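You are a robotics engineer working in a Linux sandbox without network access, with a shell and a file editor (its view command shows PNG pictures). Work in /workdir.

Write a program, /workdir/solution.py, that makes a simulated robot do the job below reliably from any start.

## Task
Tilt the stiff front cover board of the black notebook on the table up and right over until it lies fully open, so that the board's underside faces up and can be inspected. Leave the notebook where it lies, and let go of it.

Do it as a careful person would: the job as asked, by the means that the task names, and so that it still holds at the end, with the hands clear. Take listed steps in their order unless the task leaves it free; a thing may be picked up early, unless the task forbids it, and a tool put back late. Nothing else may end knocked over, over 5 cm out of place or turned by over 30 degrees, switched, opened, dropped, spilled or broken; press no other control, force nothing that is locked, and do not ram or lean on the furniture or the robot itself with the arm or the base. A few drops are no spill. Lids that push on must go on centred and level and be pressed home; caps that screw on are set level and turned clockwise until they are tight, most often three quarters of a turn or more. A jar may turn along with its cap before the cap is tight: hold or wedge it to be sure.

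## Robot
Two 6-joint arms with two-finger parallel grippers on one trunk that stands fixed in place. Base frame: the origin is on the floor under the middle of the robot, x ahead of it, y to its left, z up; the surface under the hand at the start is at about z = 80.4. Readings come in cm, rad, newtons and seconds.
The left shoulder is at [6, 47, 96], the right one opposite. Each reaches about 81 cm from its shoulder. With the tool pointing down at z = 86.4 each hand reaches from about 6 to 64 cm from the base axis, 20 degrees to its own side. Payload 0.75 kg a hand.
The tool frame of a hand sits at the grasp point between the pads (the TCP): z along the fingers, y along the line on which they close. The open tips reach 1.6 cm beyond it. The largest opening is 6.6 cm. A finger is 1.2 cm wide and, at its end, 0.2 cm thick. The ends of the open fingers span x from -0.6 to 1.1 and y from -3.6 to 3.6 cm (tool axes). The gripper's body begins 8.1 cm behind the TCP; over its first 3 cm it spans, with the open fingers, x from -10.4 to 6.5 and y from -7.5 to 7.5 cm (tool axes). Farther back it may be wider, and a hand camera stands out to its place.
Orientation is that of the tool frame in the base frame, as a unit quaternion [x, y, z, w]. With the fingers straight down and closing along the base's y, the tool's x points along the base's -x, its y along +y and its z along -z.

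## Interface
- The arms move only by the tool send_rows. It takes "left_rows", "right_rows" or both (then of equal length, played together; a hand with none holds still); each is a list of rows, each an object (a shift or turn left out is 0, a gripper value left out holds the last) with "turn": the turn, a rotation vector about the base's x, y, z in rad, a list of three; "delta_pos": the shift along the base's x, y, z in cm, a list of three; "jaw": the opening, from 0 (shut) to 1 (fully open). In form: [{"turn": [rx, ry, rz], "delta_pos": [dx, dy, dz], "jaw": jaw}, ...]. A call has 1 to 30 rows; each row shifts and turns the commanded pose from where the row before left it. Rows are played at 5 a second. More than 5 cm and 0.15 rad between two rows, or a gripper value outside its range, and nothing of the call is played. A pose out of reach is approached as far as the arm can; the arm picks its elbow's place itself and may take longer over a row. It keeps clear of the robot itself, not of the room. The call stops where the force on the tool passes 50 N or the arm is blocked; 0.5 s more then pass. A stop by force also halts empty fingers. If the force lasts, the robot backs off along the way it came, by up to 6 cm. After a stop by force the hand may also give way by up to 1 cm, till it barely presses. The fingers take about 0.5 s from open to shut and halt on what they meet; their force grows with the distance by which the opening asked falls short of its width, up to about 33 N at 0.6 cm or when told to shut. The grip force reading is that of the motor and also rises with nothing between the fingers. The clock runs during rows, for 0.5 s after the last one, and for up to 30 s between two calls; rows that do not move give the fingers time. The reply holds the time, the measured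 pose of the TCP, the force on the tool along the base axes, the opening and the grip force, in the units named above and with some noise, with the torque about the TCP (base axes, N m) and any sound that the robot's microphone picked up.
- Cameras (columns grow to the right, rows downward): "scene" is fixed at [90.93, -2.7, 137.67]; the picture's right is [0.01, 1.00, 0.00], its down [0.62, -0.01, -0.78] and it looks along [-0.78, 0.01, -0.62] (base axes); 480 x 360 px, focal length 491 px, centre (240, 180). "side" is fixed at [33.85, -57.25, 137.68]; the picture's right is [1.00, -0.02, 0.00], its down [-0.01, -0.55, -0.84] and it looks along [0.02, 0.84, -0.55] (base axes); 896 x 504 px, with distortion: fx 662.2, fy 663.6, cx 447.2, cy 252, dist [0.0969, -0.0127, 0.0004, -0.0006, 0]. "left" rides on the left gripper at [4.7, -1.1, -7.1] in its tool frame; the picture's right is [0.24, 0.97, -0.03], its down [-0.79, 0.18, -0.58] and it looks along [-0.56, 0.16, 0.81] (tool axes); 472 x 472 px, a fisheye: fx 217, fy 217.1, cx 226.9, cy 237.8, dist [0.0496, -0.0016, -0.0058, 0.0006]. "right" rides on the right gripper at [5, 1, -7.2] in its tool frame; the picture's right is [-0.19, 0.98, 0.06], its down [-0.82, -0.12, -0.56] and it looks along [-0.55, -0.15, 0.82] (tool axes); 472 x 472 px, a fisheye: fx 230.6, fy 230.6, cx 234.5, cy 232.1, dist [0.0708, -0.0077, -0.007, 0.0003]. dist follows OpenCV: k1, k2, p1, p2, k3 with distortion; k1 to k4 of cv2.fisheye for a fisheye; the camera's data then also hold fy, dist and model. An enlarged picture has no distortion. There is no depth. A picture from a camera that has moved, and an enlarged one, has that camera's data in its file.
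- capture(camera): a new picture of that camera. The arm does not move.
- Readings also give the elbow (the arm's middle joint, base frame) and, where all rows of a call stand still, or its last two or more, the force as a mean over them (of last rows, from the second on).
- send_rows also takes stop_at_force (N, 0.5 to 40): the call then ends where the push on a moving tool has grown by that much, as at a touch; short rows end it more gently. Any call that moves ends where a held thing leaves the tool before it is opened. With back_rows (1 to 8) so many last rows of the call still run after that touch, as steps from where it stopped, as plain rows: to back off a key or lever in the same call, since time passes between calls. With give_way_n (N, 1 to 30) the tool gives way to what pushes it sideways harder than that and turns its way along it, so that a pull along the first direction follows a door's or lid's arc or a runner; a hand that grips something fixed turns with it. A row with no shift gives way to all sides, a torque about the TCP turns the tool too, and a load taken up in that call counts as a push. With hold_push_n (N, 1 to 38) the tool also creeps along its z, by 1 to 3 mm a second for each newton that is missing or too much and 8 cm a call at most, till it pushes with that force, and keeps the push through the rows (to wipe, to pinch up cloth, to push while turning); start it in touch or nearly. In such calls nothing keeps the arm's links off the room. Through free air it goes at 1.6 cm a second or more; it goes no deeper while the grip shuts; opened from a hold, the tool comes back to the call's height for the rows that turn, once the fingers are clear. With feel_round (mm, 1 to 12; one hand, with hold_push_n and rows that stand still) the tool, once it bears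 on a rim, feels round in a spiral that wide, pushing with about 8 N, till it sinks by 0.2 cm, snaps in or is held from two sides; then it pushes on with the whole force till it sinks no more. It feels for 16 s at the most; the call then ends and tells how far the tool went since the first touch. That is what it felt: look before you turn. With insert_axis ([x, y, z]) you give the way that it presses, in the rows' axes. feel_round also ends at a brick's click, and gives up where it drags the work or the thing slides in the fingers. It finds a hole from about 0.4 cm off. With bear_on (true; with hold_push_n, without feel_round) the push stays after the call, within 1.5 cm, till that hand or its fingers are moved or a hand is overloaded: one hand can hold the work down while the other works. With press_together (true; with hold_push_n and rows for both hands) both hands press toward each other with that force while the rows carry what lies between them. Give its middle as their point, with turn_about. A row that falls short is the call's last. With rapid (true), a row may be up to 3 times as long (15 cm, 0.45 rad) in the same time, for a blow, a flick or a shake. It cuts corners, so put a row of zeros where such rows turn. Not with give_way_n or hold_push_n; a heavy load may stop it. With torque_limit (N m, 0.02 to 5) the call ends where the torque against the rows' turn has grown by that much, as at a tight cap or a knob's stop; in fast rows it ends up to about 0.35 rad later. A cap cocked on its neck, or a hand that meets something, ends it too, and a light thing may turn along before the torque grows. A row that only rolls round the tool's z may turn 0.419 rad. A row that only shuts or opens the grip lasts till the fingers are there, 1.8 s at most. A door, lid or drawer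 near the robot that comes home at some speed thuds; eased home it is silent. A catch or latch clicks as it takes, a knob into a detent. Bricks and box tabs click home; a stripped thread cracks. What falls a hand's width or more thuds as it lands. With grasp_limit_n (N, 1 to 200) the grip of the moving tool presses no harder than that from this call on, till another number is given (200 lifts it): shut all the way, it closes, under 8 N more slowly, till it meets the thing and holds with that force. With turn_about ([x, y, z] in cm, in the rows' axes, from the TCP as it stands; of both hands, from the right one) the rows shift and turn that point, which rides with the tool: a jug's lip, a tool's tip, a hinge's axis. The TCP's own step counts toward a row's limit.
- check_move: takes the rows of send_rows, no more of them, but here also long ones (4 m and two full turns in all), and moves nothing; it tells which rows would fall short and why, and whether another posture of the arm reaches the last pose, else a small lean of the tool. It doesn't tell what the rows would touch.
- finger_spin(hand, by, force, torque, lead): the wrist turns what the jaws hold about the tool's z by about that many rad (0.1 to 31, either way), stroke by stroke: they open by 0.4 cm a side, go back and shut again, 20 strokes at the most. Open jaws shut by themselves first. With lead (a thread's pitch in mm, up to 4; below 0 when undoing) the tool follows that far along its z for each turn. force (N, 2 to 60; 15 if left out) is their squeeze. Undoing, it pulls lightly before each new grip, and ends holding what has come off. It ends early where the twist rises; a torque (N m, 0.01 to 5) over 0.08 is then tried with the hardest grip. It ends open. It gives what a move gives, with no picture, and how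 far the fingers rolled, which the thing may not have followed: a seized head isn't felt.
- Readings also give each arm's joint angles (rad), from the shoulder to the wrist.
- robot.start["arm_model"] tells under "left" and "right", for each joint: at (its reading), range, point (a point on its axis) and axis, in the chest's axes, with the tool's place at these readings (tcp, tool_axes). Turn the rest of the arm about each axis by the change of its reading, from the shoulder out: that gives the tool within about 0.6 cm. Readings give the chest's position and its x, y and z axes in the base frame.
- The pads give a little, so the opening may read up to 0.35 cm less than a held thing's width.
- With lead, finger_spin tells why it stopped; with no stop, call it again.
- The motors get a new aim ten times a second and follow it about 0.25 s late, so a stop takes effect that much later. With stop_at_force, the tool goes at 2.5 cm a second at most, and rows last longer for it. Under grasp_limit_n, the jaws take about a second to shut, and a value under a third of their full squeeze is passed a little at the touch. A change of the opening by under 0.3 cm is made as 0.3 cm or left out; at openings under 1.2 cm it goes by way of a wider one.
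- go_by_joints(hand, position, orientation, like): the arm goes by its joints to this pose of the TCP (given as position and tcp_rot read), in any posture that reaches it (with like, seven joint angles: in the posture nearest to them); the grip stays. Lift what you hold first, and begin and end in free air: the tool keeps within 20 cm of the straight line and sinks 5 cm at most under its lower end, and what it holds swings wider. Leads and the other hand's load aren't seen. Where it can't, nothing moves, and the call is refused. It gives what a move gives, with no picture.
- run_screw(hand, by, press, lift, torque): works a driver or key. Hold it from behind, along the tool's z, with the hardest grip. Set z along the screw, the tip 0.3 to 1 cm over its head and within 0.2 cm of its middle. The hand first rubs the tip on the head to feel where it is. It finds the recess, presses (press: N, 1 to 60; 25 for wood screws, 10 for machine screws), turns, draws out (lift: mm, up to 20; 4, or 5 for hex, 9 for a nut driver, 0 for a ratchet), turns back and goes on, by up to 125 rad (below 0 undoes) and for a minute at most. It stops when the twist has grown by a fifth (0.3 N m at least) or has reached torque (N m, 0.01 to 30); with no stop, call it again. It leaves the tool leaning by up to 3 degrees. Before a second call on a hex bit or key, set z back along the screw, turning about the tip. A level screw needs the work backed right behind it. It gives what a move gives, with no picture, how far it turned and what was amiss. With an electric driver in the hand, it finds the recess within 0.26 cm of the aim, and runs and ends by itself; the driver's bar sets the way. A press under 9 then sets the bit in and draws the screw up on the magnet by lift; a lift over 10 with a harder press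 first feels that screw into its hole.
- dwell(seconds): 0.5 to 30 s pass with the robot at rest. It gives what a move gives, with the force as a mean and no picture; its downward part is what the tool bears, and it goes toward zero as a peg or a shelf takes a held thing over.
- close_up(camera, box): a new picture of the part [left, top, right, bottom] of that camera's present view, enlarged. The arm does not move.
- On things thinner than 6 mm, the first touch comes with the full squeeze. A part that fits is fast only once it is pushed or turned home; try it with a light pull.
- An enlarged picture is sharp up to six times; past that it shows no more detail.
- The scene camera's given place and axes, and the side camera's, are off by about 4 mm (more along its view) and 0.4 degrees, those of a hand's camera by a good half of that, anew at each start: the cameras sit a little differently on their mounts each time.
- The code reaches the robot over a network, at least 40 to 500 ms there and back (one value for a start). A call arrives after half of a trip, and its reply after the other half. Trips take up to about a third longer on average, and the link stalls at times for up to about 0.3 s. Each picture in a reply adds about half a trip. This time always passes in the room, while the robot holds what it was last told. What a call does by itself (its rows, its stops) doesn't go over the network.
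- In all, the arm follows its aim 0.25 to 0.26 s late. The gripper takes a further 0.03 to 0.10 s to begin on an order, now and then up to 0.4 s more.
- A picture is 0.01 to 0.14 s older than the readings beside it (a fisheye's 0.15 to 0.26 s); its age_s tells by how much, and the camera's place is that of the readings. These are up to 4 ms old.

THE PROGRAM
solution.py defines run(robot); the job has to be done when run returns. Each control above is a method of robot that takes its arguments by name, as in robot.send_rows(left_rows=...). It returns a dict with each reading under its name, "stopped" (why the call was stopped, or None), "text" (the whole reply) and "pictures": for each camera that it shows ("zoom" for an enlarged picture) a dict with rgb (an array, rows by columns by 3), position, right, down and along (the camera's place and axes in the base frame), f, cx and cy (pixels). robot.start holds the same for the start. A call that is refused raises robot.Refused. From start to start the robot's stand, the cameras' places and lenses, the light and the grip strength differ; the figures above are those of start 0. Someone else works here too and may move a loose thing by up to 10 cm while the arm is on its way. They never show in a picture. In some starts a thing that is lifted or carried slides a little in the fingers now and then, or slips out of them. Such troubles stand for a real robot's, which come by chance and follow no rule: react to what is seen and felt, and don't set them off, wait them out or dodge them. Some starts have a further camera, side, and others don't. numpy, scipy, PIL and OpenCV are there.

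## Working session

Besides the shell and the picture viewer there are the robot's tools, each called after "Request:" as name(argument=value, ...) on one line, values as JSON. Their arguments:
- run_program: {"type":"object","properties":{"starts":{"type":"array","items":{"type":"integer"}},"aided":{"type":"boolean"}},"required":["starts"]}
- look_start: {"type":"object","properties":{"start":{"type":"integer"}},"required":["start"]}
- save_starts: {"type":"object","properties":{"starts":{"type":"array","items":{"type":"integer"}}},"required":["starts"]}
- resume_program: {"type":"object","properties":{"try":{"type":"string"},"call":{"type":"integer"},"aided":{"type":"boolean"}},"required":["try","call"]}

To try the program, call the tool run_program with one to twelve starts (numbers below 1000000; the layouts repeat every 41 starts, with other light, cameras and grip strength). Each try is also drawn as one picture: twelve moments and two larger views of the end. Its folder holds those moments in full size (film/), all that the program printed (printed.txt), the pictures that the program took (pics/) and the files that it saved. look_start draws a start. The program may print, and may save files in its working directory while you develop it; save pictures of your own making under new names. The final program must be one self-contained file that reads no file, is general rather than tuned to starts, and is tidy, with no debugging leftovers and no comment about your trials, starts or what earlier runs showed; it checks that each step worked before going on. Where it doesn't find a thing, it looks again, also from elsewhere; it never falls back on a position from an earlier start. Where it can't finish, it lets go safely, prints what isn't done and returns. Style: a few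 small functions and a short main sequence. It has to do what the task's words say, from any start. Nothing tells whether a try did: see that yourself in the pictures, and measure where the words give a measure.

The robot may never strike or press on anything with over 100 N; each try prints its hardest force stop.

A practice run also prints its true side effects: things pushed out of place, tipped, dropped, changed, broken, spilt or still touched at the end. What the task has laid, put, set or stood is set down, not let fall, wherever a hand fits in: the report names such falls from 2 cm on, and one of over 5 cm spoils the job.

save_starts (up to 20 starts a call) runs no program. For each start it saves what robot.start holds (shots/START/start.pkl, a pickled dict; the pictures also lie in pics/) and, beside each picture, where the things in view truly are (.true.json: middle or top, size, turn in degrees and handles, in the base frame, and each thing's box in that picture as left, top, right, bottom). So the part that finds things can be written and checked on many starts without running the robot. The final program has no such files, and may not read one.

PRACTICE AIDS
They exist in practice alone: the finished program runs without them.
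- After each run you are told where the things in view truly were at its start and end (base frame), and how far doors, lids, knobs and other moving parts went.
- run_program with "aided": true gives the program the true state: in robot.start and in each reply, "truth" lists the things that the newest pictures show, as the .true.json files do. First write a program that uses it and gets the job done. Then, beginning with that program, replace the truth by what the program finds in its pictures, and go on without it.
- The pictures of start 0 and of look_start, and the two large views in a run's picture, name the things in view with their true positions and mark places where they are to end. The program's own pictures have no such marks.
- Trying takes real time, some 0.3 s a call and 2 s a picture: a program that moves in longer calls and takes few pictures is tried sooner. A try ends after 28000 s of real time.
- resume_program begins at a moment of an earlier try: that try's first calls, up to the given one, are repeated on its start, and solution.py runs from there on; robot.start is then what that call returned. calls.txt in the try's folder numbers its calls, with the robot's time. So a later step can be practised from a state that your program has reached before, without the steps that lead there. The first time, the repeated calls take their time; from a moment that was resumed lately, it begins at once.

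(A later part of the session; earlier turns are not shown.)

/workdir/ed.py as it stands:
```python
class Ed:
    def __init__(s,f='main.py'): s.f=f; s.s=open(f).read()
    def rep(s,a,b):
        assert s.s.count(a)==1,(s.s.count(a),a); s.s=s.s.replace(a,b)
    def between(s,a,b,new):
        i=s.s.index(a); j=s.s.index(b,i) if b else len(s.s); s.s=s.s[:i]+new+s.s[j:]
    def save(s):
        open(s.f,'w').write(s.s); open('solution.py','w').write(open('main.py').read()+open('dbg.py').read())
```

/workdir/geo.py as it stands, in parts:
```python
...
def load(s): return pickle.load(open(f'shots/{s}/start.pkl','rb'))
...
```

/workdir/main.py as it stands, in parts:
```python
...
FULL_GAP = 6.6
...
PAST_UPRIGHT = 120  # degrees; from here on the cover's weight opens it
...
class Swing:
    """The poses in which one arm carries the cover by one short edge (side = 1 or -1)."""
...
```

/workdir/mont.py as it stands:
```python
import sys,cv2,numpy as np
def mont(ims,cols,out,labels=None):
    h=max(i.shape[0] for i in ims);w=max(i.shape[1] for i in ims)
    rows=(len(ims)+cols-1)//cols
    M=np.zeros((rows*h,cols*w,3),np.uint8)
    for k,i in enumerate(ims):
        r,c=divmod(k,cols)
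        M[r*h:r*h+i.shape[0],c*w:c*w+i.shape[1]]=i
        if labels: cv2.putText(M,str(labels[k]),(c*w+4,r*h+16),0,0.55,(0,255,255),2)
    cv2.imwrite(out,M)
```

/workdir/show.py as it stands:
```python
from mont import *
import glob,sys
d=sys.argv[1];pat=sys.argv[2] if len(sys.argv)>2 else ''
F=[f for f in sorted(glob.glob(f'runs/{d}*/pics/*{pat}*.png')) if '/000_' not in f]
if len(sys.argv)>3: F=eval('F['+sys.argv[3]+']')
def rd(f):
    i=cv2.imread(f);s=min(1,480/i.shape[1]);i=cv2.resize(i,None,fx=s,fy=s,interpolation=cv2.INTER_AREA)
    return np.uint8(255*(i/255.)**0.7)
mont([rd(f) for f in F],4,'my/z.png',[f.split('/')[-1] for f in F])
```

Request:
run_program(starts=[8224,8225,8226,8227,8228,8229,8230,8231,8232,8233,8234,8235], aided=false)

```text
start 8224: the program ran to its end; ended at 111 s after 92 calls; force stops 0; side effects: none; picture: runs/036_start8224/film.png
truly, at the start (base frame, cm): notebook cover middle [37.1, 1.0, 74.2], turned to -0.0 degrees (shut 0.0, open 180.0); jewelry box lid middle [49.7, -32.5, 79.4], turned to -0.0 degrees (shut 0.0, open 102.0); jewelry box middle [49.8, -32.5, 75.9], turned 42.0 degrees; notebook middle [37.1, 1.0, 73.6], turned 175.0 degrees; red bangle middle [58.4, 17.9, 73.7], turned 85.0 degrees; right table drawer middle [42.8, -1.4, 62.8], slid to -0.0 (shut 0.0, open 30.9)
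truly, at the end (base frame, cm): notebook cover middle [50.6, -0.6, 74.1], turned to 179.5 degrees (shut 0.0, open 180.0); jewelry box lid middle [49.7, -32.5, 79.4], turned to -0.0 degrees (shut 0.0, open 102.0); jewelry box middle [49.8, -32.5, 75.9], turned 42.0 degrees
truly, parts that move: notebook cover turns from 0 (shut) to 180 (open) degrees: -0 at the start, -0 to 179.5 on the way, 179.5 at the end; jewelry box lid turns from 0 (shut) to 102 (open) degrees: -0 at the start, -0 to -0 on the way, -0 at the end; right table drawer slides from 0 (shut) to 309 (open) mm: -0 at the start, -0 to -0 on the way, -0 at the end
The cover lies fully open.

start 8225: the program ran to its end; ended at 127 s after 100 calls; force stops 0; side effects: none; picture: runs/036_start8225/film.png
truly, at the start (base frame, cm): notebook cover middle [43.9, 4.2, 83.9], turned to -0.0 degrees (shut 0.0, open 180.0); notebook middle [43.9, 4.2, 83.2], turned -177.0 degrees; red bangle middle [65.2, 26.6, 83.2], turned 93.0 degrees; right table drawer middle [50.7, 2.4, 70.9], slid to 0.0 (shut 0.0, open 35.2); jewelry box lid middle [59.9, -31.8, 89.8], turned to -0.0 degrees (shut 0.0, open 102.0)
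truly, at the end (base frame, cm): notebook cover middle [60.5, 4.7, 83.7], turned to 179.5 degrees (shut 0.0, open 180.0); jewelry box lid middle [59.9, -31.8, 89.8], turned to -0.0 degrees (shut 0.0, open 102.0); jewelry box middle [59.9, -31.8, 85.8], turned 59.0 degrees; notebook middle [43.9, 3.9, 83.2], turned -177.0 degrees; red bangle middle [65.2, 26.6, 83.2], turned 93.0 degrees
truly, parts that move: notebook cover turns from 0 (shut) to 180 (open) degrees: -0 at the start, -0 to 179.5 on the way, 179.5 at the end; right table drawer slides from 0 (shut) to 352 (open) mm: 0 at the start, 0 to 0 on the way, 0 at the end; jewelry box lid turns from 0 (shut) to 102 (open) degrees: -0 at the start, -0 to -0 on the way, -0 at the end
The cover lies fully open.

start 8226: the program ran to its end; ended at 108 s after 94 calls; force stops 0; side effects: none; picture: runs/036_start8226/film.png
truly, at the start (base frame, cm): notebook cover middle [42.1, 4.8, 82.8], turned to -0.0 degrees (shut 0.0, open 180.0); notebook middle [42.1, 4.8, 82.0], turned -178.0 degrees; jewelry box lid middle [61.4, -24.8, 88.5], turned to -0.0 degrees (shut 0.0, open 102.0); jewelry box middle [61.5, -24.8, 84.6], turned 61.0 degrees; red bangle middle [63.4, 26.5, 82.1], turned 92.0 degrees
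truly, at the end (base frame, cm): notebook cover middle [59.1, 4.9, 82.6], turned to 179.9 degrees (shut 0.0, open 180.0); jewelry box lid middle [61.4, -24.8, 88.5], turned to -0.0 degrees (shut 0.0, open 102.0); notebook middle [41.7, 3.4, 82.0], turned -175.0 degrees; jewelry box middle [61.5, -24.8, 84.6], turned 61.0 degrees; red bangle middle [63.4, 26.5, 82.1], turned 92.0 degrees
truly, parts that move: notebook cover turns from 0 (shut) to 180 (open) degrees: -0 at the start, -0 to 179.9 on the way, 179.9 at the end; jewelry box lid turns from 0 (shut) to 102 (open) degrees: -0 at the start, -0 to -0 on the way, -0 at the end
The cover lies fully open.

start 8227: the program ran to its end; ended at 109 s after 91 calls; force stops 0; side effects: none; picture: runs/036_start8227/film.png
truly, at the start (base frame, cm): notebook cover middle [38.8, -1.0, 75.8], turned to -0.0 degrees (shut 0.0, open 180.0); jewelry box lid middle [58.5, -31.7, 81.2], turned to -0.0 degrees (shut 0.0, open 102.0); notebook middle [38.8, -1.0, 75.2], turned -175.0 degrees; jewelry box middle [58.5, -31.7, 77.6], turned 67.0 degrees; red bangle middle [57.4, 19.8, 75.2], turned 95.0 degrees; right table drawer middle [40.9, -2.8, 64.1], slid to 4.07 (shut 0.0, open 31.8)
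truly, at the end (base frame, cm): notebook cover middle [53.2, -0.4, 75.7], turned to 179.5 degrees (shut 0.0, open 180.0); jewelry box lid middle [58.5, -31.7, 81.2], turned to -0.0 degrees (shut 0.0, open 102.0); jewelry box middle [58.5, -31.7, 77.6], turned 67.0 degrees; red bangle middle [57.4, 19.8, 75.2], turned 95.0 degrees; notebook middle [38.7, -1.6, 75.2], turned -175.0 degrees
truly, parts that move: notebook cover turns from 0 (shut) to 180 (open) degrees: -0 at the start, -0 to 179.5 on the way, 179.5 at the end; jewelry box lid turns from 0 (shut) to 102 (open) degrees: -0 at the start, -0 to -0 on the way, -0 at the end; right table drawer slides from 0 (shut) to 318 (open) mm: 40.7 at the start, 40.7 to 40.7 on the way, 40.7 at the end
The cover lies fully open.

start 8228: the program ran to its end; ended at 110 s after 86 calls; force stops 0; side effects: none; picture: runs/036_start8228/film.png
truly, at the start (base frame, cm): notebook cover middle [38.1, -2.8, 82.0], turned to -0.0 degrees (shut 0.0, open 180.0); notebook middle [38.1, -2.8, 81.4], turned 179.0 degrees; red bangle middle [60.0, 17.4, 81.5], turned 89.0 degrees; jewelry box lid middle [54.3, -39.9, 87.8], turned to -0.0 degrees (shut 0.0, open 102.0); jewelry box middle [54.3, -39.9, 83.9], turned 29.0 degrees
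truly, at the end (base frame, cm): notebook cover middle [53.4, -3.4, 81.9], turned to 179.4 degrees (shut 0.0, open 180.0); jewelry box lid middle [54.3, -39.9, 87.8], turned to -0.0 degrees (shut 0.0, open 102.0); jewelry box middle [54.3, -39.9, 83.9], turned 29.0 degrees; notebook middle [38.0, -3.3, 81.4], turned 180.0 degrees; red bangle middle [60.0, 17.4, 81.5], turned 89.0 degrees
truly, parts that move: notebook cover turns from 0 (shut) to 180 (open) degrees: -0 at the start, -0 to 179.4 on the way, 179.4 at the end; jewelry box lid turns from 0 (shut) to 102 (open) degrees: -0 at the start, -0 to -0 on the way, -0 at the end
The cover lies fully open.

start 8229: the program ran to its end; ended at 120 s after 93 calls; force stops 0; side effects: none; picture: runs/036_start8229/film.png
truly, at the start (base frame, cm): notebook cover middle [40.7, 5.7, 83.4], turned to -0.0 degrees (shut 0.0, open 180.0); notebook middle [40.7, 5.7, 82.8], turned -177.0 degrees; jewelry box lid middle [61.9, -22.3, 89.4], turned to -0.0 degrees (shut 0.0, open 102.0); jewelry box middle [61.9, -22.3, 85.4], turned 112.0 degrees; right table drawer middle [47.4, 3.9, 70.7], slid to -0.0 (shut 0.0, open 34.7)
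truly, at the end (base frame, cm): notebook cover middle [55.7, 6.4, 83.2], turned to 180.0 degrees (shut 0.0, open 180.0); jewelry box lid middle [61.9, -22.3, 89.4], turned to -0.0 degrees (shut 0.0, open 102.0); notebook middle [40.7, 5.5, 82.8], turned -177.0 degrees; jewelry box middle [61.9, -22.3, 85.4], turned 112.0 degrees; red bangle middle [61.6, 27.9, 82.9], turned 93.0 degrees
truly, parts that move: notebook cover turns from 0 (shut) to 180 (open) degrees: -0 at the start, -0 to 180 on the way, 180 at the end; jewelry box lid turns from 0 (shut) to 102 (open) degrees: -0 at the start, -0 to -0 on the way, -0 at the end; right table drawer slides from 0 (shut) to 347 (open) mm: -0 at the start, -0 to -0 on the way, -0 at the end
The cover lies fully open.

start 8230: the program ran to its end; ended at 109 s after 93 calls; force stops 0; side effects: none; picture: runs/036_start8230/film.png
truly, at the start (base frame, cm): notebook cover middle [38.8, 6.4, 83.9], turned to -0.0 degrees (shut 0.0, open 180.0); notebook middle [38.8, 6.4, 83.1], turned -175.0 degrees; right table drawer middle [40.8, 4.5, 70.9], slid to 4.83 (shut 0.0, open 34.8); jewelry box lid middle [62.2, -24.1, 89.7], turned to -0.0 degrees (shut 0.0, open 102.0); jewelry box middle [62.3, -24.1, 85.7], turned 100.0 degrees; red bangle middle [59.0, 29.4, 83.2], turned 95.0 degrees
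truly, at the end (base frame, cm): notebook cover middle [55.7, 7.6, 83.7], turned to 179.7 degrees (shut 0.0, open 180.0); notebook middle [38.6, 5.9, 83.1], turned -175.0 degrees; jewelry box lid middle [62.2, -24.1, 89.7], turned to -0.0 degrees (shut 0.0, open 102.0); red bangle middle [59.0, 29.4, 83.2], turned 95.0 degrees; jewelry box middle [62.3, -24.1, 85.7], turned 100.0 degrees
truly, parts that move: notebook cover turns from 0 (shut) to 180 (open) degrees: -0 at the start, -0 to 179.7 on the way, 179.7 at the end; right table drawer slides from 0 (shut) to 348 (open) mm: 48.3 at the start, 48.3 to 48.3 on the way, 48.3 at the end; jewelry box lid turns from 0 (shut) to 102 (open) degrees: -0 at the start, -0 to -0 on the way, -0 at the end
The cover lies fully open.

start 8231: the program ran to its end; ended at 161 s after 131 calls; force stops 0; side effects: notebook was pushed out of place; picture: runs/036_start8231/film.png
truly, at the start (base frame, cm): notebook cover middle [42.9, -0.3, 83.9], turned to -0.0 degrees (shut 0.0, open 180.0); notebook middle [42.9, -0.3, 83.2], turned 175.0 degrees; jewelry box lid middle [57.0, -35.2, 89.9], turned to -0.0 degrees (shut 0.0, open 102.0); jewelry box middle [57.0, -35.2, 85.9], turned 66.0 degrees; red bangle middle [66.9, 19.1, 83.3], turned 85.0 degrees
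truly, at the end (base frame, cm): notebook cover middle [49.9, -5.4, 83.9], turned to -0.0 degrees (shut 0.0, open 180.0); notebook middle [49.9, -5.4, 83.2], turned 143.0 degrees
truly, parts that move: notebook cover turns from 0 (shut) to 180 (open) degrees: -0 at the start, -0 to 71.9 on the way, -0 at the end; jewelry box lid turns from 0 (shut) to 102 (open) degrees: -0 at the start, -0 to -0 on the way, -0 at the end
Not done, the cover is not laid open: another try would push the notebook out of place.

start 8232: the program ran to its end; ended at 129 s after 90 calls; force stops 0; side effects: none; picture: runs/036_start8232/film.png
truly, at the start (base frame, cm): notebook cover middle [33.7, -0.3, 72.9], turned to -0.0 degrees (shut 0.0, open 180.0); jewelry box lid middle [50.7, -27.9, 78.2], turned to -0.0 degrees (shut 0.0, open 102.0); jewelry box middle [50.7, -27.9, 74.7], turned 101.0 degrees; notebook middle [33.7, -0.3, 72.4], turned -179.0 degrees; red bangle middle [52.8, 18.5, 72.5], turned 91.0 degrees; right table drawer middle [34.8, -2.1, 61.7], slid to 4.72 (shut 0.0, open 30.6); gray sock middle [70.0, 0.0, 72.7], its own corners (two of the hem, then the upper outer ends) [[83.7, -11.8, 72.9], [73.3, 7.1, 72.6], [53.6, 7.3, 72.7], [53.7, 0.7, 73.0]], the middle of its top edge [75.4, -2.5, 72.1], 100% lying open
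truly, at the end (base frame, cm): notebook cover middle [47.0, -0.6, 72.8], turned to 180.0 degrees (shut 0.0, open 180.0); jewelry box lid middle [50.7, -27.9, 78.2], turned to -0.0 degrees (shut 0.0, open 102.0); jewelry box middle [50.7, -27.9, 74.7], turned 101.0 degrees; red bangle middle [52.8, 18.5, 72.5], turned 91.0 degrees
truly, parts that move: notebook cover turns from 0 (shut) to 180 (open) degrees: -0 at the start, -0 to 180 on the way, 180 at the end; jewelry box lid turns from 0 (shut) to 102 (open) degrees: -0 at the start, -0 to -0 on the way, -0 at the end; right table drawer slides from 0 (shut) to 306 (open) mm: 47.2 at the start, 47.2 to 47.2 on the way, 47.2 at the end
The cover lies fully open.

start 8233: the program ran to its end; ended at 113 s after 98 calls; force stops 0; side effects: none; picture: runs/036_start8233/film.png
truly, at the start (base frame, cm): notebook cover middle [40.3, -2.0, 84.5], turned to -0.0 degrees (shut 0.0, open 180.0); notebook middle [40.3, -2.0, 83.8], turned 174.0 degrees; jewelry box lid middle [50.9, -36.6, 90.3], turned to -0.0 degrees (shut 0.0, open 102.0); jewelry box middle [50.9, -36.6, 86.3], turned 115.0 degrees; red bangle middle [64.5, 16.6, 83.8], turned 84.0 degrees
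truly, at the end (base frame, cm): notebook cover middle [57.5, -4.0, 84.3], turned to 179.9 degrees (shut 0.0, open 180.0); jewelry box lid middle [50.9, -36.6, 90.3], turned to -0.0 degrees (shut 0.0, open 102.0); jewelry box middle [50.9, -36.6, 86.3], turned 115.0 degrees; notebook middle [40.2, -2.3, 83.8], turned 174.0 degrees; red bangle middle [64.5, 16.6, 83.8], turned 84.0 degrees
truly, parts that move: notebook cover turns from 0 (shut) to 180 (open) degrees: -0 at the start, -0 to 179.9 on the way, 179.9 at the end; jewelry box lid turns from 0 (shut) to 102 (open) degrees: -0 at the start, -0 to -0 on the way, -0 at the end
The cover lies fully open.

start 8234: the program ran to its end; ended at 126 s after 99 calls; force stops 0; side effects: none; picture: runs/036_start8234/film.png
truly, at the start (base frame, cm): notebook cover middle [40.8, -0.1, 84.2], turned to -0.0 degrees (shut 0.0, open 180.0); notebook middle [40.8, -0.1, 83.5], turned 179.0 degrees; jewelry box lid middle [57.9, -31.2, 90.1], turned to -0.0 degrees (shut 0.0, open 102.0); right table drawer middle [47.5, -2.4, 71.1], slid to 0.0 (shut 0.0, open 35.2); jewelry box middle [58.0, -31.2, 86.1], turned 75.0 degrees; red bangle middle [63.6, 20.8, 83.5], turned 89.0 degrees
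truly, at the end (base frame, cm): notebook cover middle [56.9, -0.7, 84.0], turned to 179.5 degrees (shut 0.0, open 180.0); jewelry box lid middle [57.9, -31.2, 90.1], turned to -0.0 degrees (shut 0.0, open 102.0); jewelry box middle [58.0, -31.2, 86.1], turned 75.0 degrees; notebook middle [40.6, -0.7, 83.5], turned -180.0 degrees; red bangle middle [63.6, 20.8, 83.5], turned 89.0 degrees
truly, parts that move: notebook cover turns from 0 (shut) to 180 (open) degrees: -0 at the start, -0 to 179.5 on the way, 179.5 at the end; jewelry box lid turns from 0 (shut) to 102 (open) degrees: -0 at the start, -0 to -0 on the way, -0 at the end; right table drawer slides from 0 (shut) to 352 (open) mm: 0 at the start, 0 to 0 on the way, 0 at the end
The cover lies fully open.

start 8235: the program ran to its end; ended at 124 s after 91 calls; force stops 0; side effects: none; picture: runs/036_start8235/film.png
truly, at the start (base frame, cm): notebook cover middle [42.8, 1.1, 83.3], turned to -0.0 degrees (shut 0.0, open 180.0); notebook middle [42.8, 1.1, 82.6], turned 174.0 degrees; right table drawer middle [45.8, -1.3, 70.4], slid to 3.41 (shut 0.0, open 35.1); jewelry box lid middle [58.5, -34.3, 89.3], turned to -0.0 degrees (shut 0.0, open 102.0); jewelry box middle [58.5, -34.4, 85.3], turned 58.0 degrees; red bangle middle [67.1, 20.1, 82.7], turned 84.0 degrees
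truly, at the end (base frame, cm): notebook cover middle [58.1, -0.4, 83.2], turned to 179.3 degrees (shut 0.0, open 180.0); jewelry box lid middle [58.5, -34.3, 89.3], turned to -0.0 degrees (shut 0.0, open 102.0); jewelry box middle [58.5, -34.4, 85.3], turned 58.0 degrees; notebook middle [42.7, 1.1, 82.6], turned 175.0 degrees; red bangle middle [67.1, 20.1, 82.7], turned 84.0 degrees
truly, parts that move: notebook cover turns from 0 (shut) to 180 (open) degrees: -0 at the start, -0 to 179.3 on the way, 179.3 at the end; right table drawer slides from 0 (shut) to 351 (open) mm: 34.1 at the start, 34.1 to 34.1 on the way, 34.1 at the end; jewelry box lid turns from 0 (shut) to 102 (open) degrees: -0 at the start, -0 to -0 on the way, -0 at the end
The cover lies fully open.
```

View /workdir/runs/036_start8231/film.png

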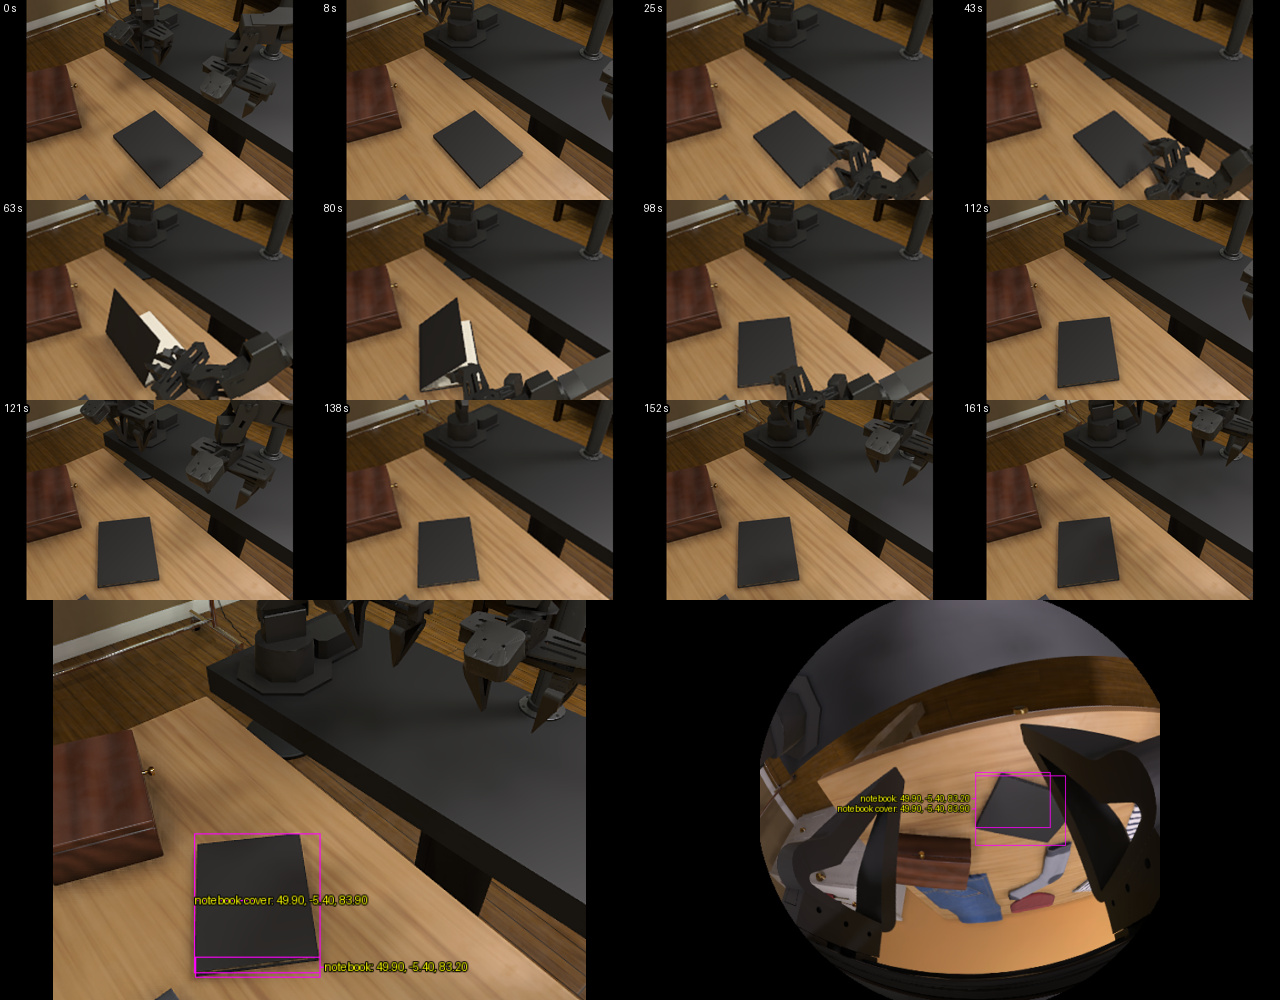

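```bash
cd /workdir && cat main.py dbg.py > solution.py && python show.py 036_start8231 left 0:8
```

```text
(no output)
```

View /workdir/my/z.png

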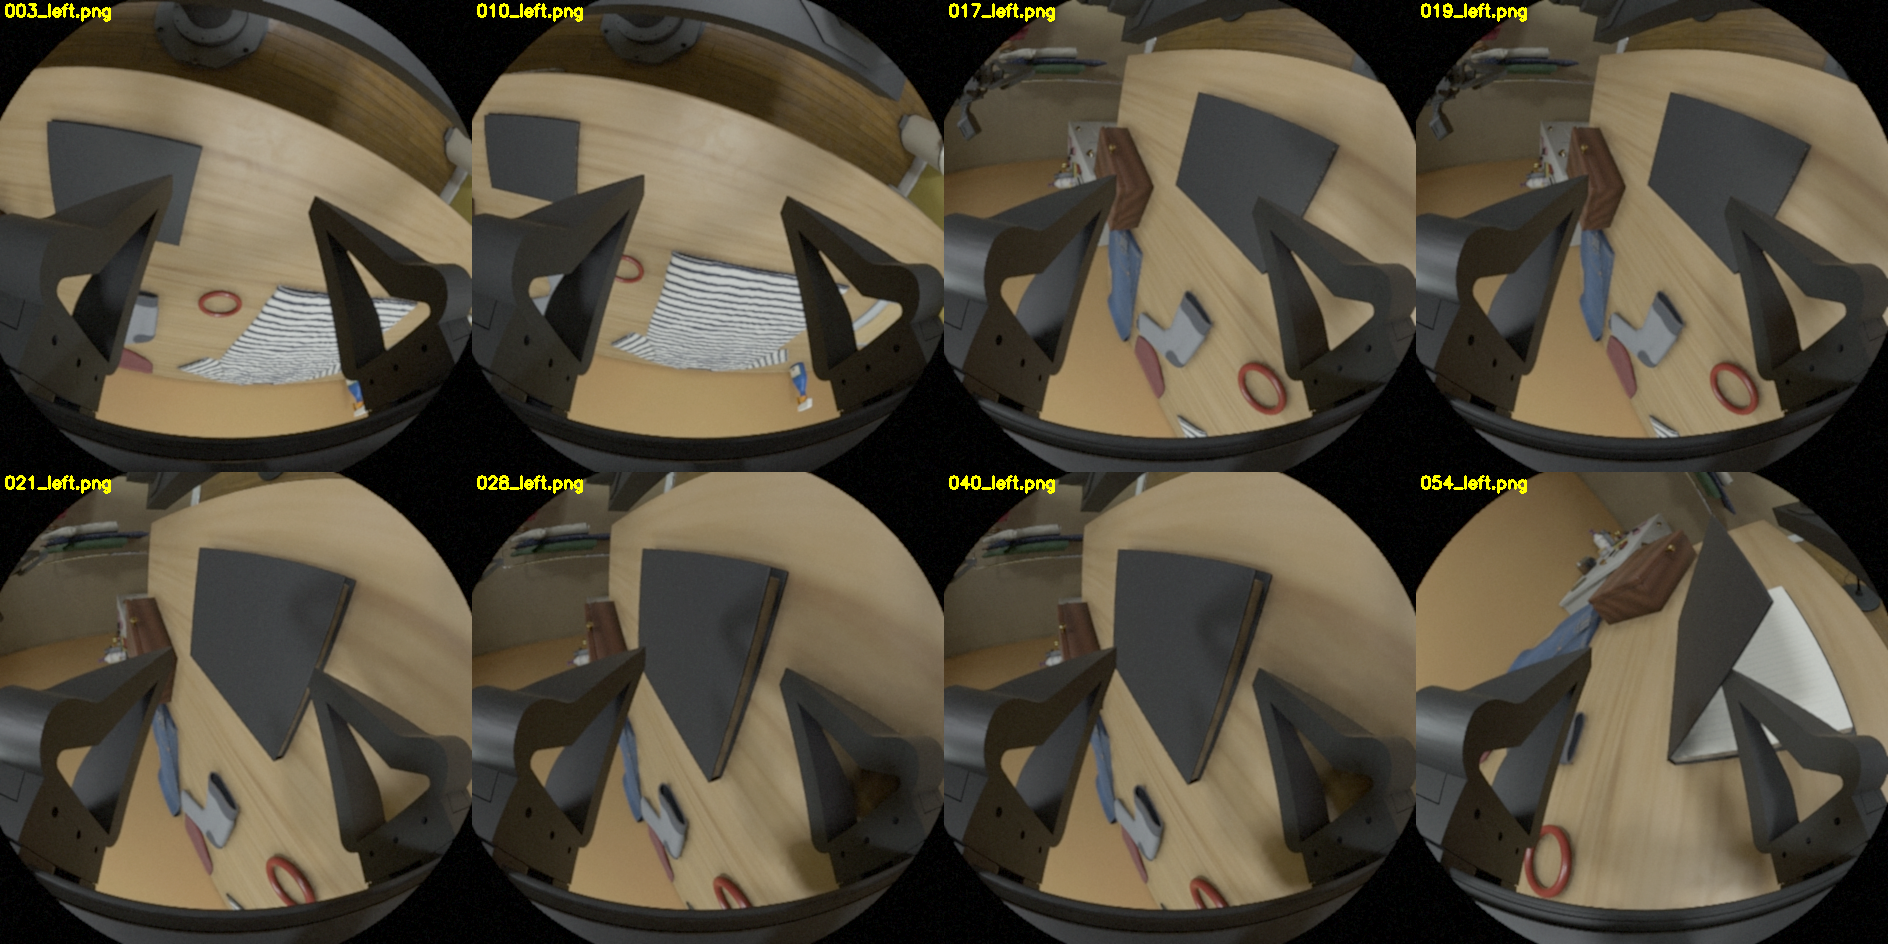

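Request:
run_program(starts=[8231], aided=true)

```text
start 8231: the program ran to its end; ended at 92 s after 71 calls; force stops 0; side effects: notebook was pushed out of place; picture: runs/037_start8231/film.png
truly, at the start (base frame, cm): notebook cover middle [42.9, -0.3, 83.9], turned to -0.0 degrees (shut 0.0, open 180.0); notebook middle [42.9, -0.3, 83.2], turned 175.0 degrees; jewelry box lid middle [57.0, -35.2, 89.9], turned to -0.0 degrees (shut 0.0, open 102.0); jewelry box middle [57.0, -35.2, 85.9], turned 66.0 degrees; red bangle middle [66.9, 19.1, 83.3], turned 85.0 degrees
truly, at the end (base frame, cm): notebook cover middle [50.5, -5.7, 83.9], turned to -0.0 degrees (shut 0.0, open 180.0); jewelry box lid middle [57.0, -35.2, 89.9], turned to -0.0 degrees (shut 0.0, open 102.0); jewelry box middle [57.0, -35.2, 85.9], turned 66.0 degrees; notebook middle [50.5, -5.7, 83.2], turned 143.0 degrees; red bangle middle [66.9, 19.1, 83.3], turned 85.0 degrees
truly, parts that move: notebook cover turns from 0 (shut) to 180 (open) degrees: -0 at the start, -0 to 67.7 on the way, -0 at the end; jewelry box lid turns from 0 (shut) to 102 (open) degrees: -0 at the start, -0 to -0 on the way, -0 at the end
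Setback: the cover did not come along with the fingers.
Not done, the cover is not laid open: it is off the pages but does not lie flat.
```

```bash
cd /workdir && grep -E "bes|deg|tip|edge|aim|plan|contrast" runs/037_start8231/log.txt | sed -E 's/ J \[.*//' | cut -c1-150 | head -36
```

```text
plan left 1 0.41 0 [0.7  0.71 0.73 0.73 0.73 0.77 0.82 0.86 0.68 0.5  0.5  0.5  0.5  0.47]
aim [42.827, -0.739, 82.681, -0.084, 15.672, 1.368] [-0.32, 3.53, 1.16]
22.3 step bes2.5,4.0 err [ 0.02 -0.03  0.15] gap 6.61 F [ 4.8 -1.   6. ] | -0.0 [50.7, -1.0, 83.8] 175.0
aim [42.825, -0.687, 82.337, -0.084, 15.672, 1.366] [-0.08, 3.59, 1.04]
24.8 step bes2,1.2 err [0.1  0.18 0.09] gap 6.61 F [3.7 0.  4.7] | -0.0 [50.7, -1.0, 83.8] 175.0
aim [42.897, -0.634, 82.448, -0.084, 15.672, 1.366] [0.01, 3.63, 1.28]
tip [ 0.08 -0.09  0.4 ]
37.8 step bes1.2,0.7 err [-0.4   0.3  -0.42] gap 6.61 F [-12.3   7.2   5. ] | -0.0 [50.7, -1.0, 83.8] 175.0
38.8 step bes1.2,0.7 err [ 0.15 -0.04  0.1 ] gap 6.61 F [-13.7   6.1   4.3] | -0.0 [50.7, -1.0, 83.8] 175.0
aim [42.941, -0.67, 82.52, -0.084, 15.672, 1.366] [0.05, 3.73, 1.35]
edge -0.02
40.5 step bes0.7,0.7 err [ 0.08  0.03 -0.02] gap 6.61 F [-12.1   8.2   3.9] | -0.0 [50.7, -1.0, 83.8] 175.0
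41.8 step bes0.45,0.7 err [-0.11  0.08 -0.02] gap 6.61 F [ 3.9 -3.3  6.2] | -0.0 [50.7, -1.0, 83.8] 175.0
42.6 step bes0.2,0.7 err [-0.04 -0.02 -0.16] gap 6.61 F [ 3.5 -2.5  4.3] | -0.0 [50.7, -1.0, 83.8] 175.0
43.5 step bes-0.05,0.7 err [-0.1  -0.02 -0.12] gap 6.61 F [ 4.  -3.   3.6] | -0.0 [50.7, -1.0, 83.8] 175.0
44.3 step bes-0.3,0.7 err [-0.05  0.02  0.05] gap 6.61 F [ 3.8 -2.9  5.3] | -0.0 [50.7, -1.1, 83.8] 176.0
47.8 step deg28 err [-0.1  -0.25 -0.09] gap 6.61 F [ 4.8 -1.9  4.3] | 27.6 [50.7, -2.3, 83.8] 178.0
49.3 step deg32 err [-0.08 -0.04 -1.5 ] gap 6.61 F [-4.9  2.5 -8.3] | 23.8 [51.1, -2.5, 83.8] 176.0
51.1 step deg36 err [ 0.19  0.07 -0.21] gap 6.61 F [-4.4  3.  -9.3] | 35.2 [50.9, -2.4, 83.8] 177.0
52.6 step deg40 err [-0.27 -0.3  -0.07] gap 6.61 F [ -2.8   3.6 -10.3] | 39.8 [50.6, -2.7, 83.8] 178.0
54.0 step deg44 err [-0.07 -0.06 -0.11] gap 6.61 F [-4.1  0.6 -9.4] | 43.8 [50.8, -2.7, 83.8] 178.0
55.9 step deg48 err [-0.17 -0.17 -0.13] gap 6.3 F [-2.4  2.2 -8.9] | 46.8 [50.8, -2.9, 83.8] 177.0
contrast 48 4.86
58.1 step deg56 err [ 0.17 -0.14 -0.06] gap 5.32 F [-3.9  2.1 -7.8] | 54.9 [51.1, -3.2, 83.8] 176.0
59.5 step deg64 err [ 0.06 -0.03 -0.26] gap 4.7 F [-1.7  1.  -9.3] | 59.6 [51.3, -3.4, 83.8] 175.0
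62.3 step deg72 err [-0.09  0.09 -0.15] gap 3.72 F [-15.6   7.3   1.4] | 65.8 [51.5, -3.5, 83.8] 174.0
64.2 step deg80 err [-0.17  0.08 -0.15] gap 2.72 F [-18.1   8.    1. ] | 67.7 [52.1, -3.9, 83.8] 172.0
66.1 step deg88 err [-0.25  0.09 -0.25] gap 2.72 F [-19.    7.6   0.3] | 66.6 [52.8, -4.2, 83.8] 169.0
67.7 step deg96 err [-0.17  0.11 -0.15] gap 2.72 F [-21.3   8.9   0.6] | 60.1 [53.6, -4.6, 83.8] 165.0
69.2 step deg104 err [-0.04  0.02 -0.1 ] gap 2.72 F [-20.2   7.9   1.6] | 48.3 [54.4, -5.8, 83.8] 160.0
70.4 step deg112 err [-0.03 -0.05 -0.04] gap 2.72 F [-22.   10.    1.2] | 44.6 [54.6, -6.4, 83.8] 159.0
71.5 step deg120 err [-0.05  0.05 -0.03] gap 3.81 F [-24.7  10.5   1.4] | 45.8 [54.7, -6.7, 83.8] 158.0
74.1 step deg160 err [-0.04  0.07 -0.14] gap 6.61 F [-10.6   5.5   2.8] | 40.2 [57.1, -9.8, 83.8] 143.0
contrast 160 1.41
76.4 step deg160 err [-0.42 -0.05 -0.25] gap 6.61 F [20.6 -9.8 -4.1] | -0.0 [56.8, -10.4, 83.8] 143.0
77.9 step deg160 err [-0.07 -0.06 -0.78] gap 6.61 F [ 26.8 -11.5  -5.4] | -0.0 [56.8, -10.4, 83.8] 143.0
```

```bash
cd /workdir && cat mv2.py | head -40; ls runs/037_start8231/pics | grep left.png | tr '\n' ' '; cat runs/037_start8231/pics/000_scene.true.json 2>/dev/null | head -c 1500; cat shots/0/pics/*scene.true.json | head -c 1800
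```

```text
import sys,re,glob
for d in sorted(glob.glob('runs/'+sys.argv[1]+'*')):
    out=[];on=False
    for l in open(d+'/log.txt'):
        m=re.search(r'\| (\S+) \[',l)
        if not m: continue
        w=l.split()
        if w[2] in('deg2','deg4','deg8','deg28','deg88','deg104','deg112','deg120','deg144','deg160'): out.append(f'{w[2][3:]}:{float(m[1]):.0f}');on=w[2]=='deg160'
        elif on: out.append(('s' if w[1]=='shift' else '')+f'{float(m[1]):.0f}')
    print(d[9:],' '.join(out))
000_left.png 003_left.png 010_left.png 017_left.png 019_left.png 021_left.png 029_left.png 042_left.png 057_left.png 071_left.png 084_left.png {"time_s": 0.0, "things": [{"name": "notebook cover", "centre": [40.0, -0.1, 81.6], "moves": "turns", "axis": [-0.04, 1.0, 0.0], "pivot": [47.7, 0.2, 81.5], "now": -0.0, "shut_open": [0.0, 180.0], "box": [181, 221, 331, 305]}, {"name": "notebook", "centre": [40.0, -0.1, 81.0], "size": [15.5, 21.0, 1.1], "yaw": -177.0, "tilt": 0, "foot_top_z": [80.4, 81.5], "box": [181, 297, 331, 310]}, {"name": "jewelry box lid", "centre": [57.6, -31.5, 87.4], "handles": [[48.5, -32.7, 87.4]], "moves": "turns", "axis": [-0.13, 0.99, 0.0], "pivot": [65.4, -30.5, 86.6], "now": -0.0, "shut_open": [0.0, 102.0], "box": [0, 278, 93, 360]}, {"name": "jewelry box", "centre": [57.7, -31.5, 83.5], "size": [22.7, 15.4, 6.2], "yaw": 97.0, "tilt": 0, "foot_top_z": [80.4, 86.6], "box": [84, 287, 102, 360]}, {"name": "red bangle", "centre": [60.7, 21.4, 81.1], "size": [9.6, 9.6, 1.7], "yaw": 93.0, "tilt": 0, "foot_top_z": [80.2, 81.9], "box": [410, 355, 448, 360]}]}
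```

```bash
cd /workdir && cat > t21.py <<'EOF'
import glob,cv2,numpy as np,sys
from mont import mont
ims=[];names=[]
for d in sys.argv[1:]:
    F=sorted(glob.glob(f'runs/{d}/pics/*left.png'))
    for f in F[-3:-2]:
        i=cv2.imread(f)[130:290,230:390]
        i=cv2.resize(i,None,fx=2.2,fy=2.2,interpolation=cv2.INTER_CUBIC)
        ims.append(np.uint8(255*(i/255.)**0.55));names.append(d[4:]+f[-13:-9])
mont(ims,4,'my/z.png',names)
EOF
python t21.py 037_start8231 035_start4111 035_start43 035_start9; python - <<'EOF'
import glob,json
for s in (43,8,9,17,1,0):
    for f in glob.glob(f'/workdir/shots/{s}/pics/*.true.json'):
        T={t['name']:t for t in json.load(open(f))['things']}
        if 'notebook' in T and 'notebook cover' in T: print(s,T['notebook']['size'],T['notebook']['foot_top_z'],T['notebook cover']['pivot'],T['notebook cover']['centre']);break
EOF
```

```text
43 [15.9, 21.6, 1.1] [76.4, 77.5] [48.4, 67.5, 77.6] [40.4, 67.4, 77.7]
8 [17.1, 23.1, 1.2] [80.2, 81.4] [51.5, 4.7, 81.4] [43.0, 5.7, 81.5]
9 [15.7, 21.3, 1.1] [81.8, 82.9] [49.6, -9.2, 83.0] [41.8, -8.3, 83.1]
17 [15.0, 20.4, 1.0] [76.4, 77.4] [41.4, 10.8, 77.5] [33.9, 10.8, 77.5]
1 [14.3, 19.4, 1.0] [72.0, 73.0] [38.6, 0.7, 73.1] [31.5, -0.1, 73.1]
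0 [15.5, 21.0, 1.1] [80.4, 81.5] [47.7, 0.2, 81.5] [40.0, -0.1, 81.6]
```

View /workdir/my/z.png

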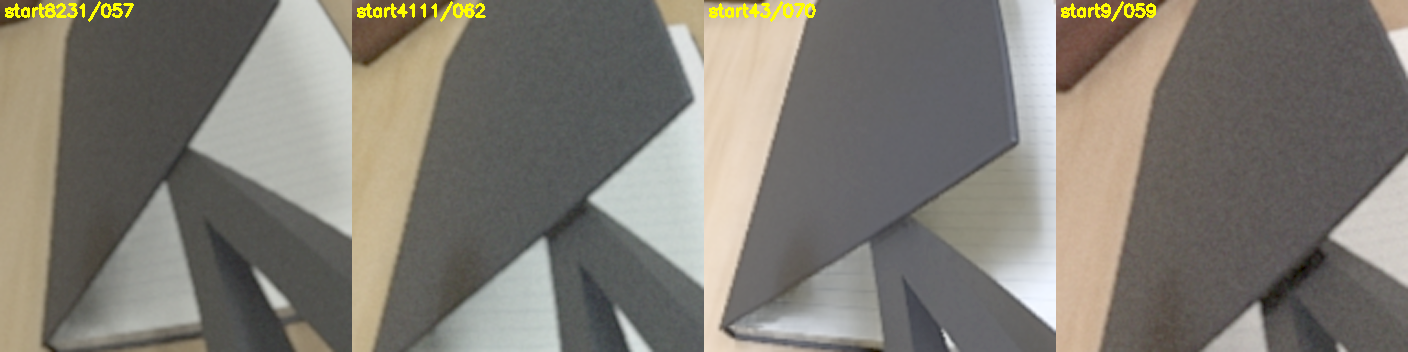

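```bash
cd /workdir && cat > mv3.py <<'EOF'
import sys,re,glob
import numpy as np
for n in sys.argv[1:]:
  for d in sorted(glob.glob('runs/'+n+'*')):
    out=[];p0=None;p=None
    try: L=open(d+'/log.txt').readlines()
    except OSError: continue
    for l in L:
        m=re.search(r'\| (\S+) (\[.*?\])',l)
        if not m or m[1]=='None': continue
        p=np.array(eval(m[2]));p0=p if p0 is None else p0
        w=l.split()
        if w[1]=='step' and w[2].startswith('deg') and not any(o.startswith('160:') for o in out):
            g=int(w[2][3:])
            if g in (28,48) or g>=64: out.append(f'{g}:{float(m[1]):.0f}'+(f'({p[0]-p0[0]:.1f},{p[1]-p0[1]:.1f})' if g in(28,48,88,120,160) else ''))
    if p is not None: print(d[5:8],d[14:],' '.join(out[-16:]),f'end({p[0]-p0[0]:.1f},{p[1]-p0[1]:.1f})')
EOF
python mv3.py 021 022 026 035
```

```text
021 33 28:27(0.0,-0.2) 48:48(0.0,-0.2) 64:66 72:72 80:80 88:88(0.0,-0.2) 96:95 104:112 112:116 120:124(0.0,-0.2) 128:133 136:142 144:150 152:160 160:167(0.0,-0.3) end(0.1,-0.4)
022 1 28:25(-0.1,-0.4) 48:46(0.0,-0.4) 64:62 72:69 80:75 88:83(0.0,-0.4) 96:86 104:87 112:89 120:92(0.0,-0.4) 128:123 136:132 144:143 152:152 160:161(-0.3,-0.9) end(-0.3,-0.5)
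022 11 28:25(0.0,-0.2) 48:46(0.0,-0.2) 64:64 72:71 80:79 88:87(0.0,-0.2) 96:93 104:110 112:111 120:120(0.0,-0.2) 128:128 136:138 144:148 152:156 160:162(-0.1,-0.2) end(-0.3,-0.5)
022 13 28:29(0.0,-0.2) 48:47(0.0,-0.2) 64:62 72:70 80:74 88:81(0.0,-0.2) 96:81 104:83 112:86 120:89(0.0,-0.2) 128:102 136:133 144:146 152:154 160:164(-0.1,-0.4) end(-0.1,-0.7)
022 17 28:26(0.4,-1.0) 48:41(1.0,-1.2) 64:54 72:58 80:63 88:70(1.5,-1.5) 96:72 104:74 112:76 120:79(1.5,-1.5) 128:84 136:89 144:103 152:149 160:162(0.9,-1.7) end(0.9,-1.9)
022 35 28:28(0.0,0.0) 48:48(0.0,0.0) 64:62 72:68 80:74 88:79(0.0,0.0) 96:82 104:84 112:87 120:91(0.0,0.0) 128:116 136:128 144:137 152:147 160:158(-0.1,0.0) end(0.0,-0.1)
022 36 28:26(0.0,-0.1) 48:46(0.0,-0.1) 64:64 72:72 80:79 88:87(0.0,-0.1) 96:90 104:92 112:110 120:118(0.0,-0.1) 128:126 136:135 144:143 152:151 160:160(-0.1,-0.3) end(-0.1,-0.5)
022 38 28:27(0.0,-0.2) 48:48(0.0,-0.2) 64:65 72:71 80:79 88:87(0.0,-0.2) 96:90 104:92 112:99 120:121(-0.1,-0.2) 128:129 136:137 144:145 152:154 160:163(0.0,-0.3) end(0.0,-0.4)
022 40 28:28(-0.1,-0.1) 48:49(-0.1,-0.1) 64:65 72:71 80:77 88:85(-0.1,-0.1) 96:86 104:86 112:88 120:90(-0.1,-0.1) 128:104 136:134 144:141 152:151 160:161(-0.1,-0.2) end(0.0,-0.3)
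022 42 28:28(-0.1,-0.3) 48:47(-0.1,-0.3) 64:62 72:71 80:77 88:84(-0.1,-0.3) 96:85 104:86 112:89 120:90(-0.1,-0.3) 128:117 136:129 144:138 152:147 160:156(-0.2,-0.9) end(-0.4,-0.8)
022 7 28:28(0.0,-0.4) 48:48(0.0,-0.4) 64:66 72:75 80:84 88:91(0.0,-0.4) 96:99 104:114 112:116 120:125(0.0,-0.4) 128:134 136:142 144:151 152:158 160:165(0.1,-0.5) end(0.1,-0.6)
022 8 28:28(0.2,-0.6) 48:44(0.5,-0.9) 64:60 72:66 80:72 88:77(0.6,-0.9) 96:80 104:82 112:85 120:88(0.6,-0.9) 128:92 136:127 144:137 152:149 160:159(0.1,-1.2) end(0.3,-0.7)
022 9 28:25(0.0,-0.1) 48:45(0.0,-0.1) 64:61 72:69 80:75 88:82(0.0,-0.1) 96:84 104:86 112:88 120:91(0.0,-0.1) 128:105 136:127 144:143 152:150 160:156(-0.5,-0.4) end(-0.6,-0.4)
026 1 28:26(-0.1,-0.4) 48:48(-0.1,-0.4) 64:64 72:72 80:78 88:86(-0.1,-0.4) 96:88 104:88 112:90 120:94(-0.1,-0.4) 160:158(-0.1,-0.4) end(-0.6,-1.1)
026 125 28:24(0.1,-0.4) 48:45(0.1,-0.4) 64:62 72:70 80:77 88:84(0.1,-0.4) 96:90 104:98 112:108 120:116(0.1,-0.5) 160:155(0.1,-1.1) end(0.0,-1.4)
026 166 28:24(0.0,-0.4) 48:48(0.1,-0.4) 64:65 72:72 80:83 88:90(0.1,-0.4) 96:107 104:111 112:116 120:125(0.0,-0.6) 160:165(-0.5,-1.4) end(-0.6,-1.5)
026 43 28:27(0.3,-1.5) 48:44(0.7,-1.9) 64:60 72:68 80:77 88:83(0.8,-1.9) 96:88 104:92 112:118 120:129(0.3,-2.1) 160:180(-0.1,-2.5) end(-0.1,-2.5)
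026 8 28:27(0.0,-0.3) 48:48(0.0,-0.3) 64:62 72:71 80:78 88:83(0.0,-0.3) 96:87 104:89 112:90 120:96(0.0,-0.3) 160:156(-0.1,-0.3) end(-0.4,0.1)
026 9 28:25(0.0,-0.1) 48:45(0.0,-0.1) 64:61 72:69 80:76 88:83(0.0,-0.1) 96:86 104:86 112:88 120:91(0.0,-0.1) 160:149(-0.1,-0.2) end(-0.6,-0.3)
035 125 28:25(0.1,-0.3) 48:45(0.1,-0.3) 64:62 72:70 80:77 88:84(0.1,-0.3) 96:90 104:95 112:107 120:115(0.0,-0.4) 160:157(-0.1,-1.0) end(-0.5,-1.3)
035 207 28:25(0.0,-0.4) 48:48(0.0,-0.4) 64:65 72:73 80:83 88:92(0.0,-0.4) 96:107 104:111 112:115 120:123(0.0,-0.5) 160:161(0.0,-0.9) end(-0.2,-1.1)
035 4111 28:25(-0.1,-1.3) 48:45(0.4,-1.7) 64:61 72:67 80:76 88:83(0.5,-1.7) 96:87 104:88 112:90 120:93(0.5,-1.7) 160:173(-0.1,-1.5) end(-0.1,-2.1)
035 4121 28:26(-0.1,-0.6) 48:48(-0.1,-0.6) 64:66 72:74 80:82 88:91(-0.1,-0.6) 96:106 104:111 112:114 120:122(-0.1,-0.6) 160:156(-0.1,-0.6) end(-0.6,-0.7)
035 43 28:25(0.4,-1.6) 48:44(0.8,-2.1) 64:62 72:67 80:75 88:84(0.9,-2.1) 96:87 104:88 112:114 120:126(0.6,-2.3) 160:180(0.1,-2.7) end(0.1,-2.7)
035 9 28:26(-0.1,-0.1) 48:44(-0.1,-0.1) 64:60 72:70 80:77 88:83(-0.1,-0.1) 96:86 104:87 112:88 120:91(-0.1,-0.1) 160:156(-0.3,-0.2) end(-0.6,-0.5)
```

```bash
cd /workdir && python - <<'EOF'
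from ed import Ed
e=Ed()
e.rep('''    """The poses in which one arm carries the cover by one short edge (side = 1 or -1)."""
    KNOTS = np.r_[0:28:7, 28:173:16]
''','''    """The poses in which one arm carries the cover by one short edge (side = 1 or -1).

    A pad that slides under the board's weight can drag the book, so the fingers go in
    deep and move toward the hinge only while the cover stands upright.
    """
    KNOTS = np.r_[0:28:7, 28:93:16, 94, 98, 112:173:15]
''')
e.rep('''        """Where the fingers cross the edge. Under the board's weight, sliding to the hinge would push the book."""
        return np.interp(degrees, [0, 28, 76, 108], [self.radius, self.radius + 0.03, self.radius + 0.16, 0.5])
''','''        """Where the fingers cross the edge, in widths from the hinge."""
        return np.interp(degrees, [0, 28, 94, 98], [self.radius, self.radius + 0.03, self.radius + 0.16, 0.5])
''')
e.rep('''[45, 80, 112, 120, 160], [FULL_GAP, 2.8, 2.8, 3.8, FULL_GAP])''','''[45, 80, 120, 160], [FULL_GAP, 2.8, 2.8, FULL_GAP])''')
e.rep('''[0, 28, 76, 112, 172], [0.45, 1.6, 3.5, 3.5, 1.7])''','''[0, 28, 92, 94, 120, 172], [0.45, 1.5, 2.3, 3.6, 3.6, 1.8])''')
e.rep('''np.interp(degrees, [90, 112], [first, -gap / 2])''','''np.interp(degrees, [112, 127], [first, -gap / 2])''')
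e.rep('''[*range(56, PAST_UPRIGHT + 1, 8), min(swing.reach, 160)]''','''[*range(56, 93, 9), 94, 98, 112, 127, min(swing.reach, 160)]''')
e.save()
EOF
python -c "import solution; print(solution.Swing.KNOTS)"
```

```text
[  0   7  14  21  28  44  60  76  92  94  98 112 127 142 157 172]
```

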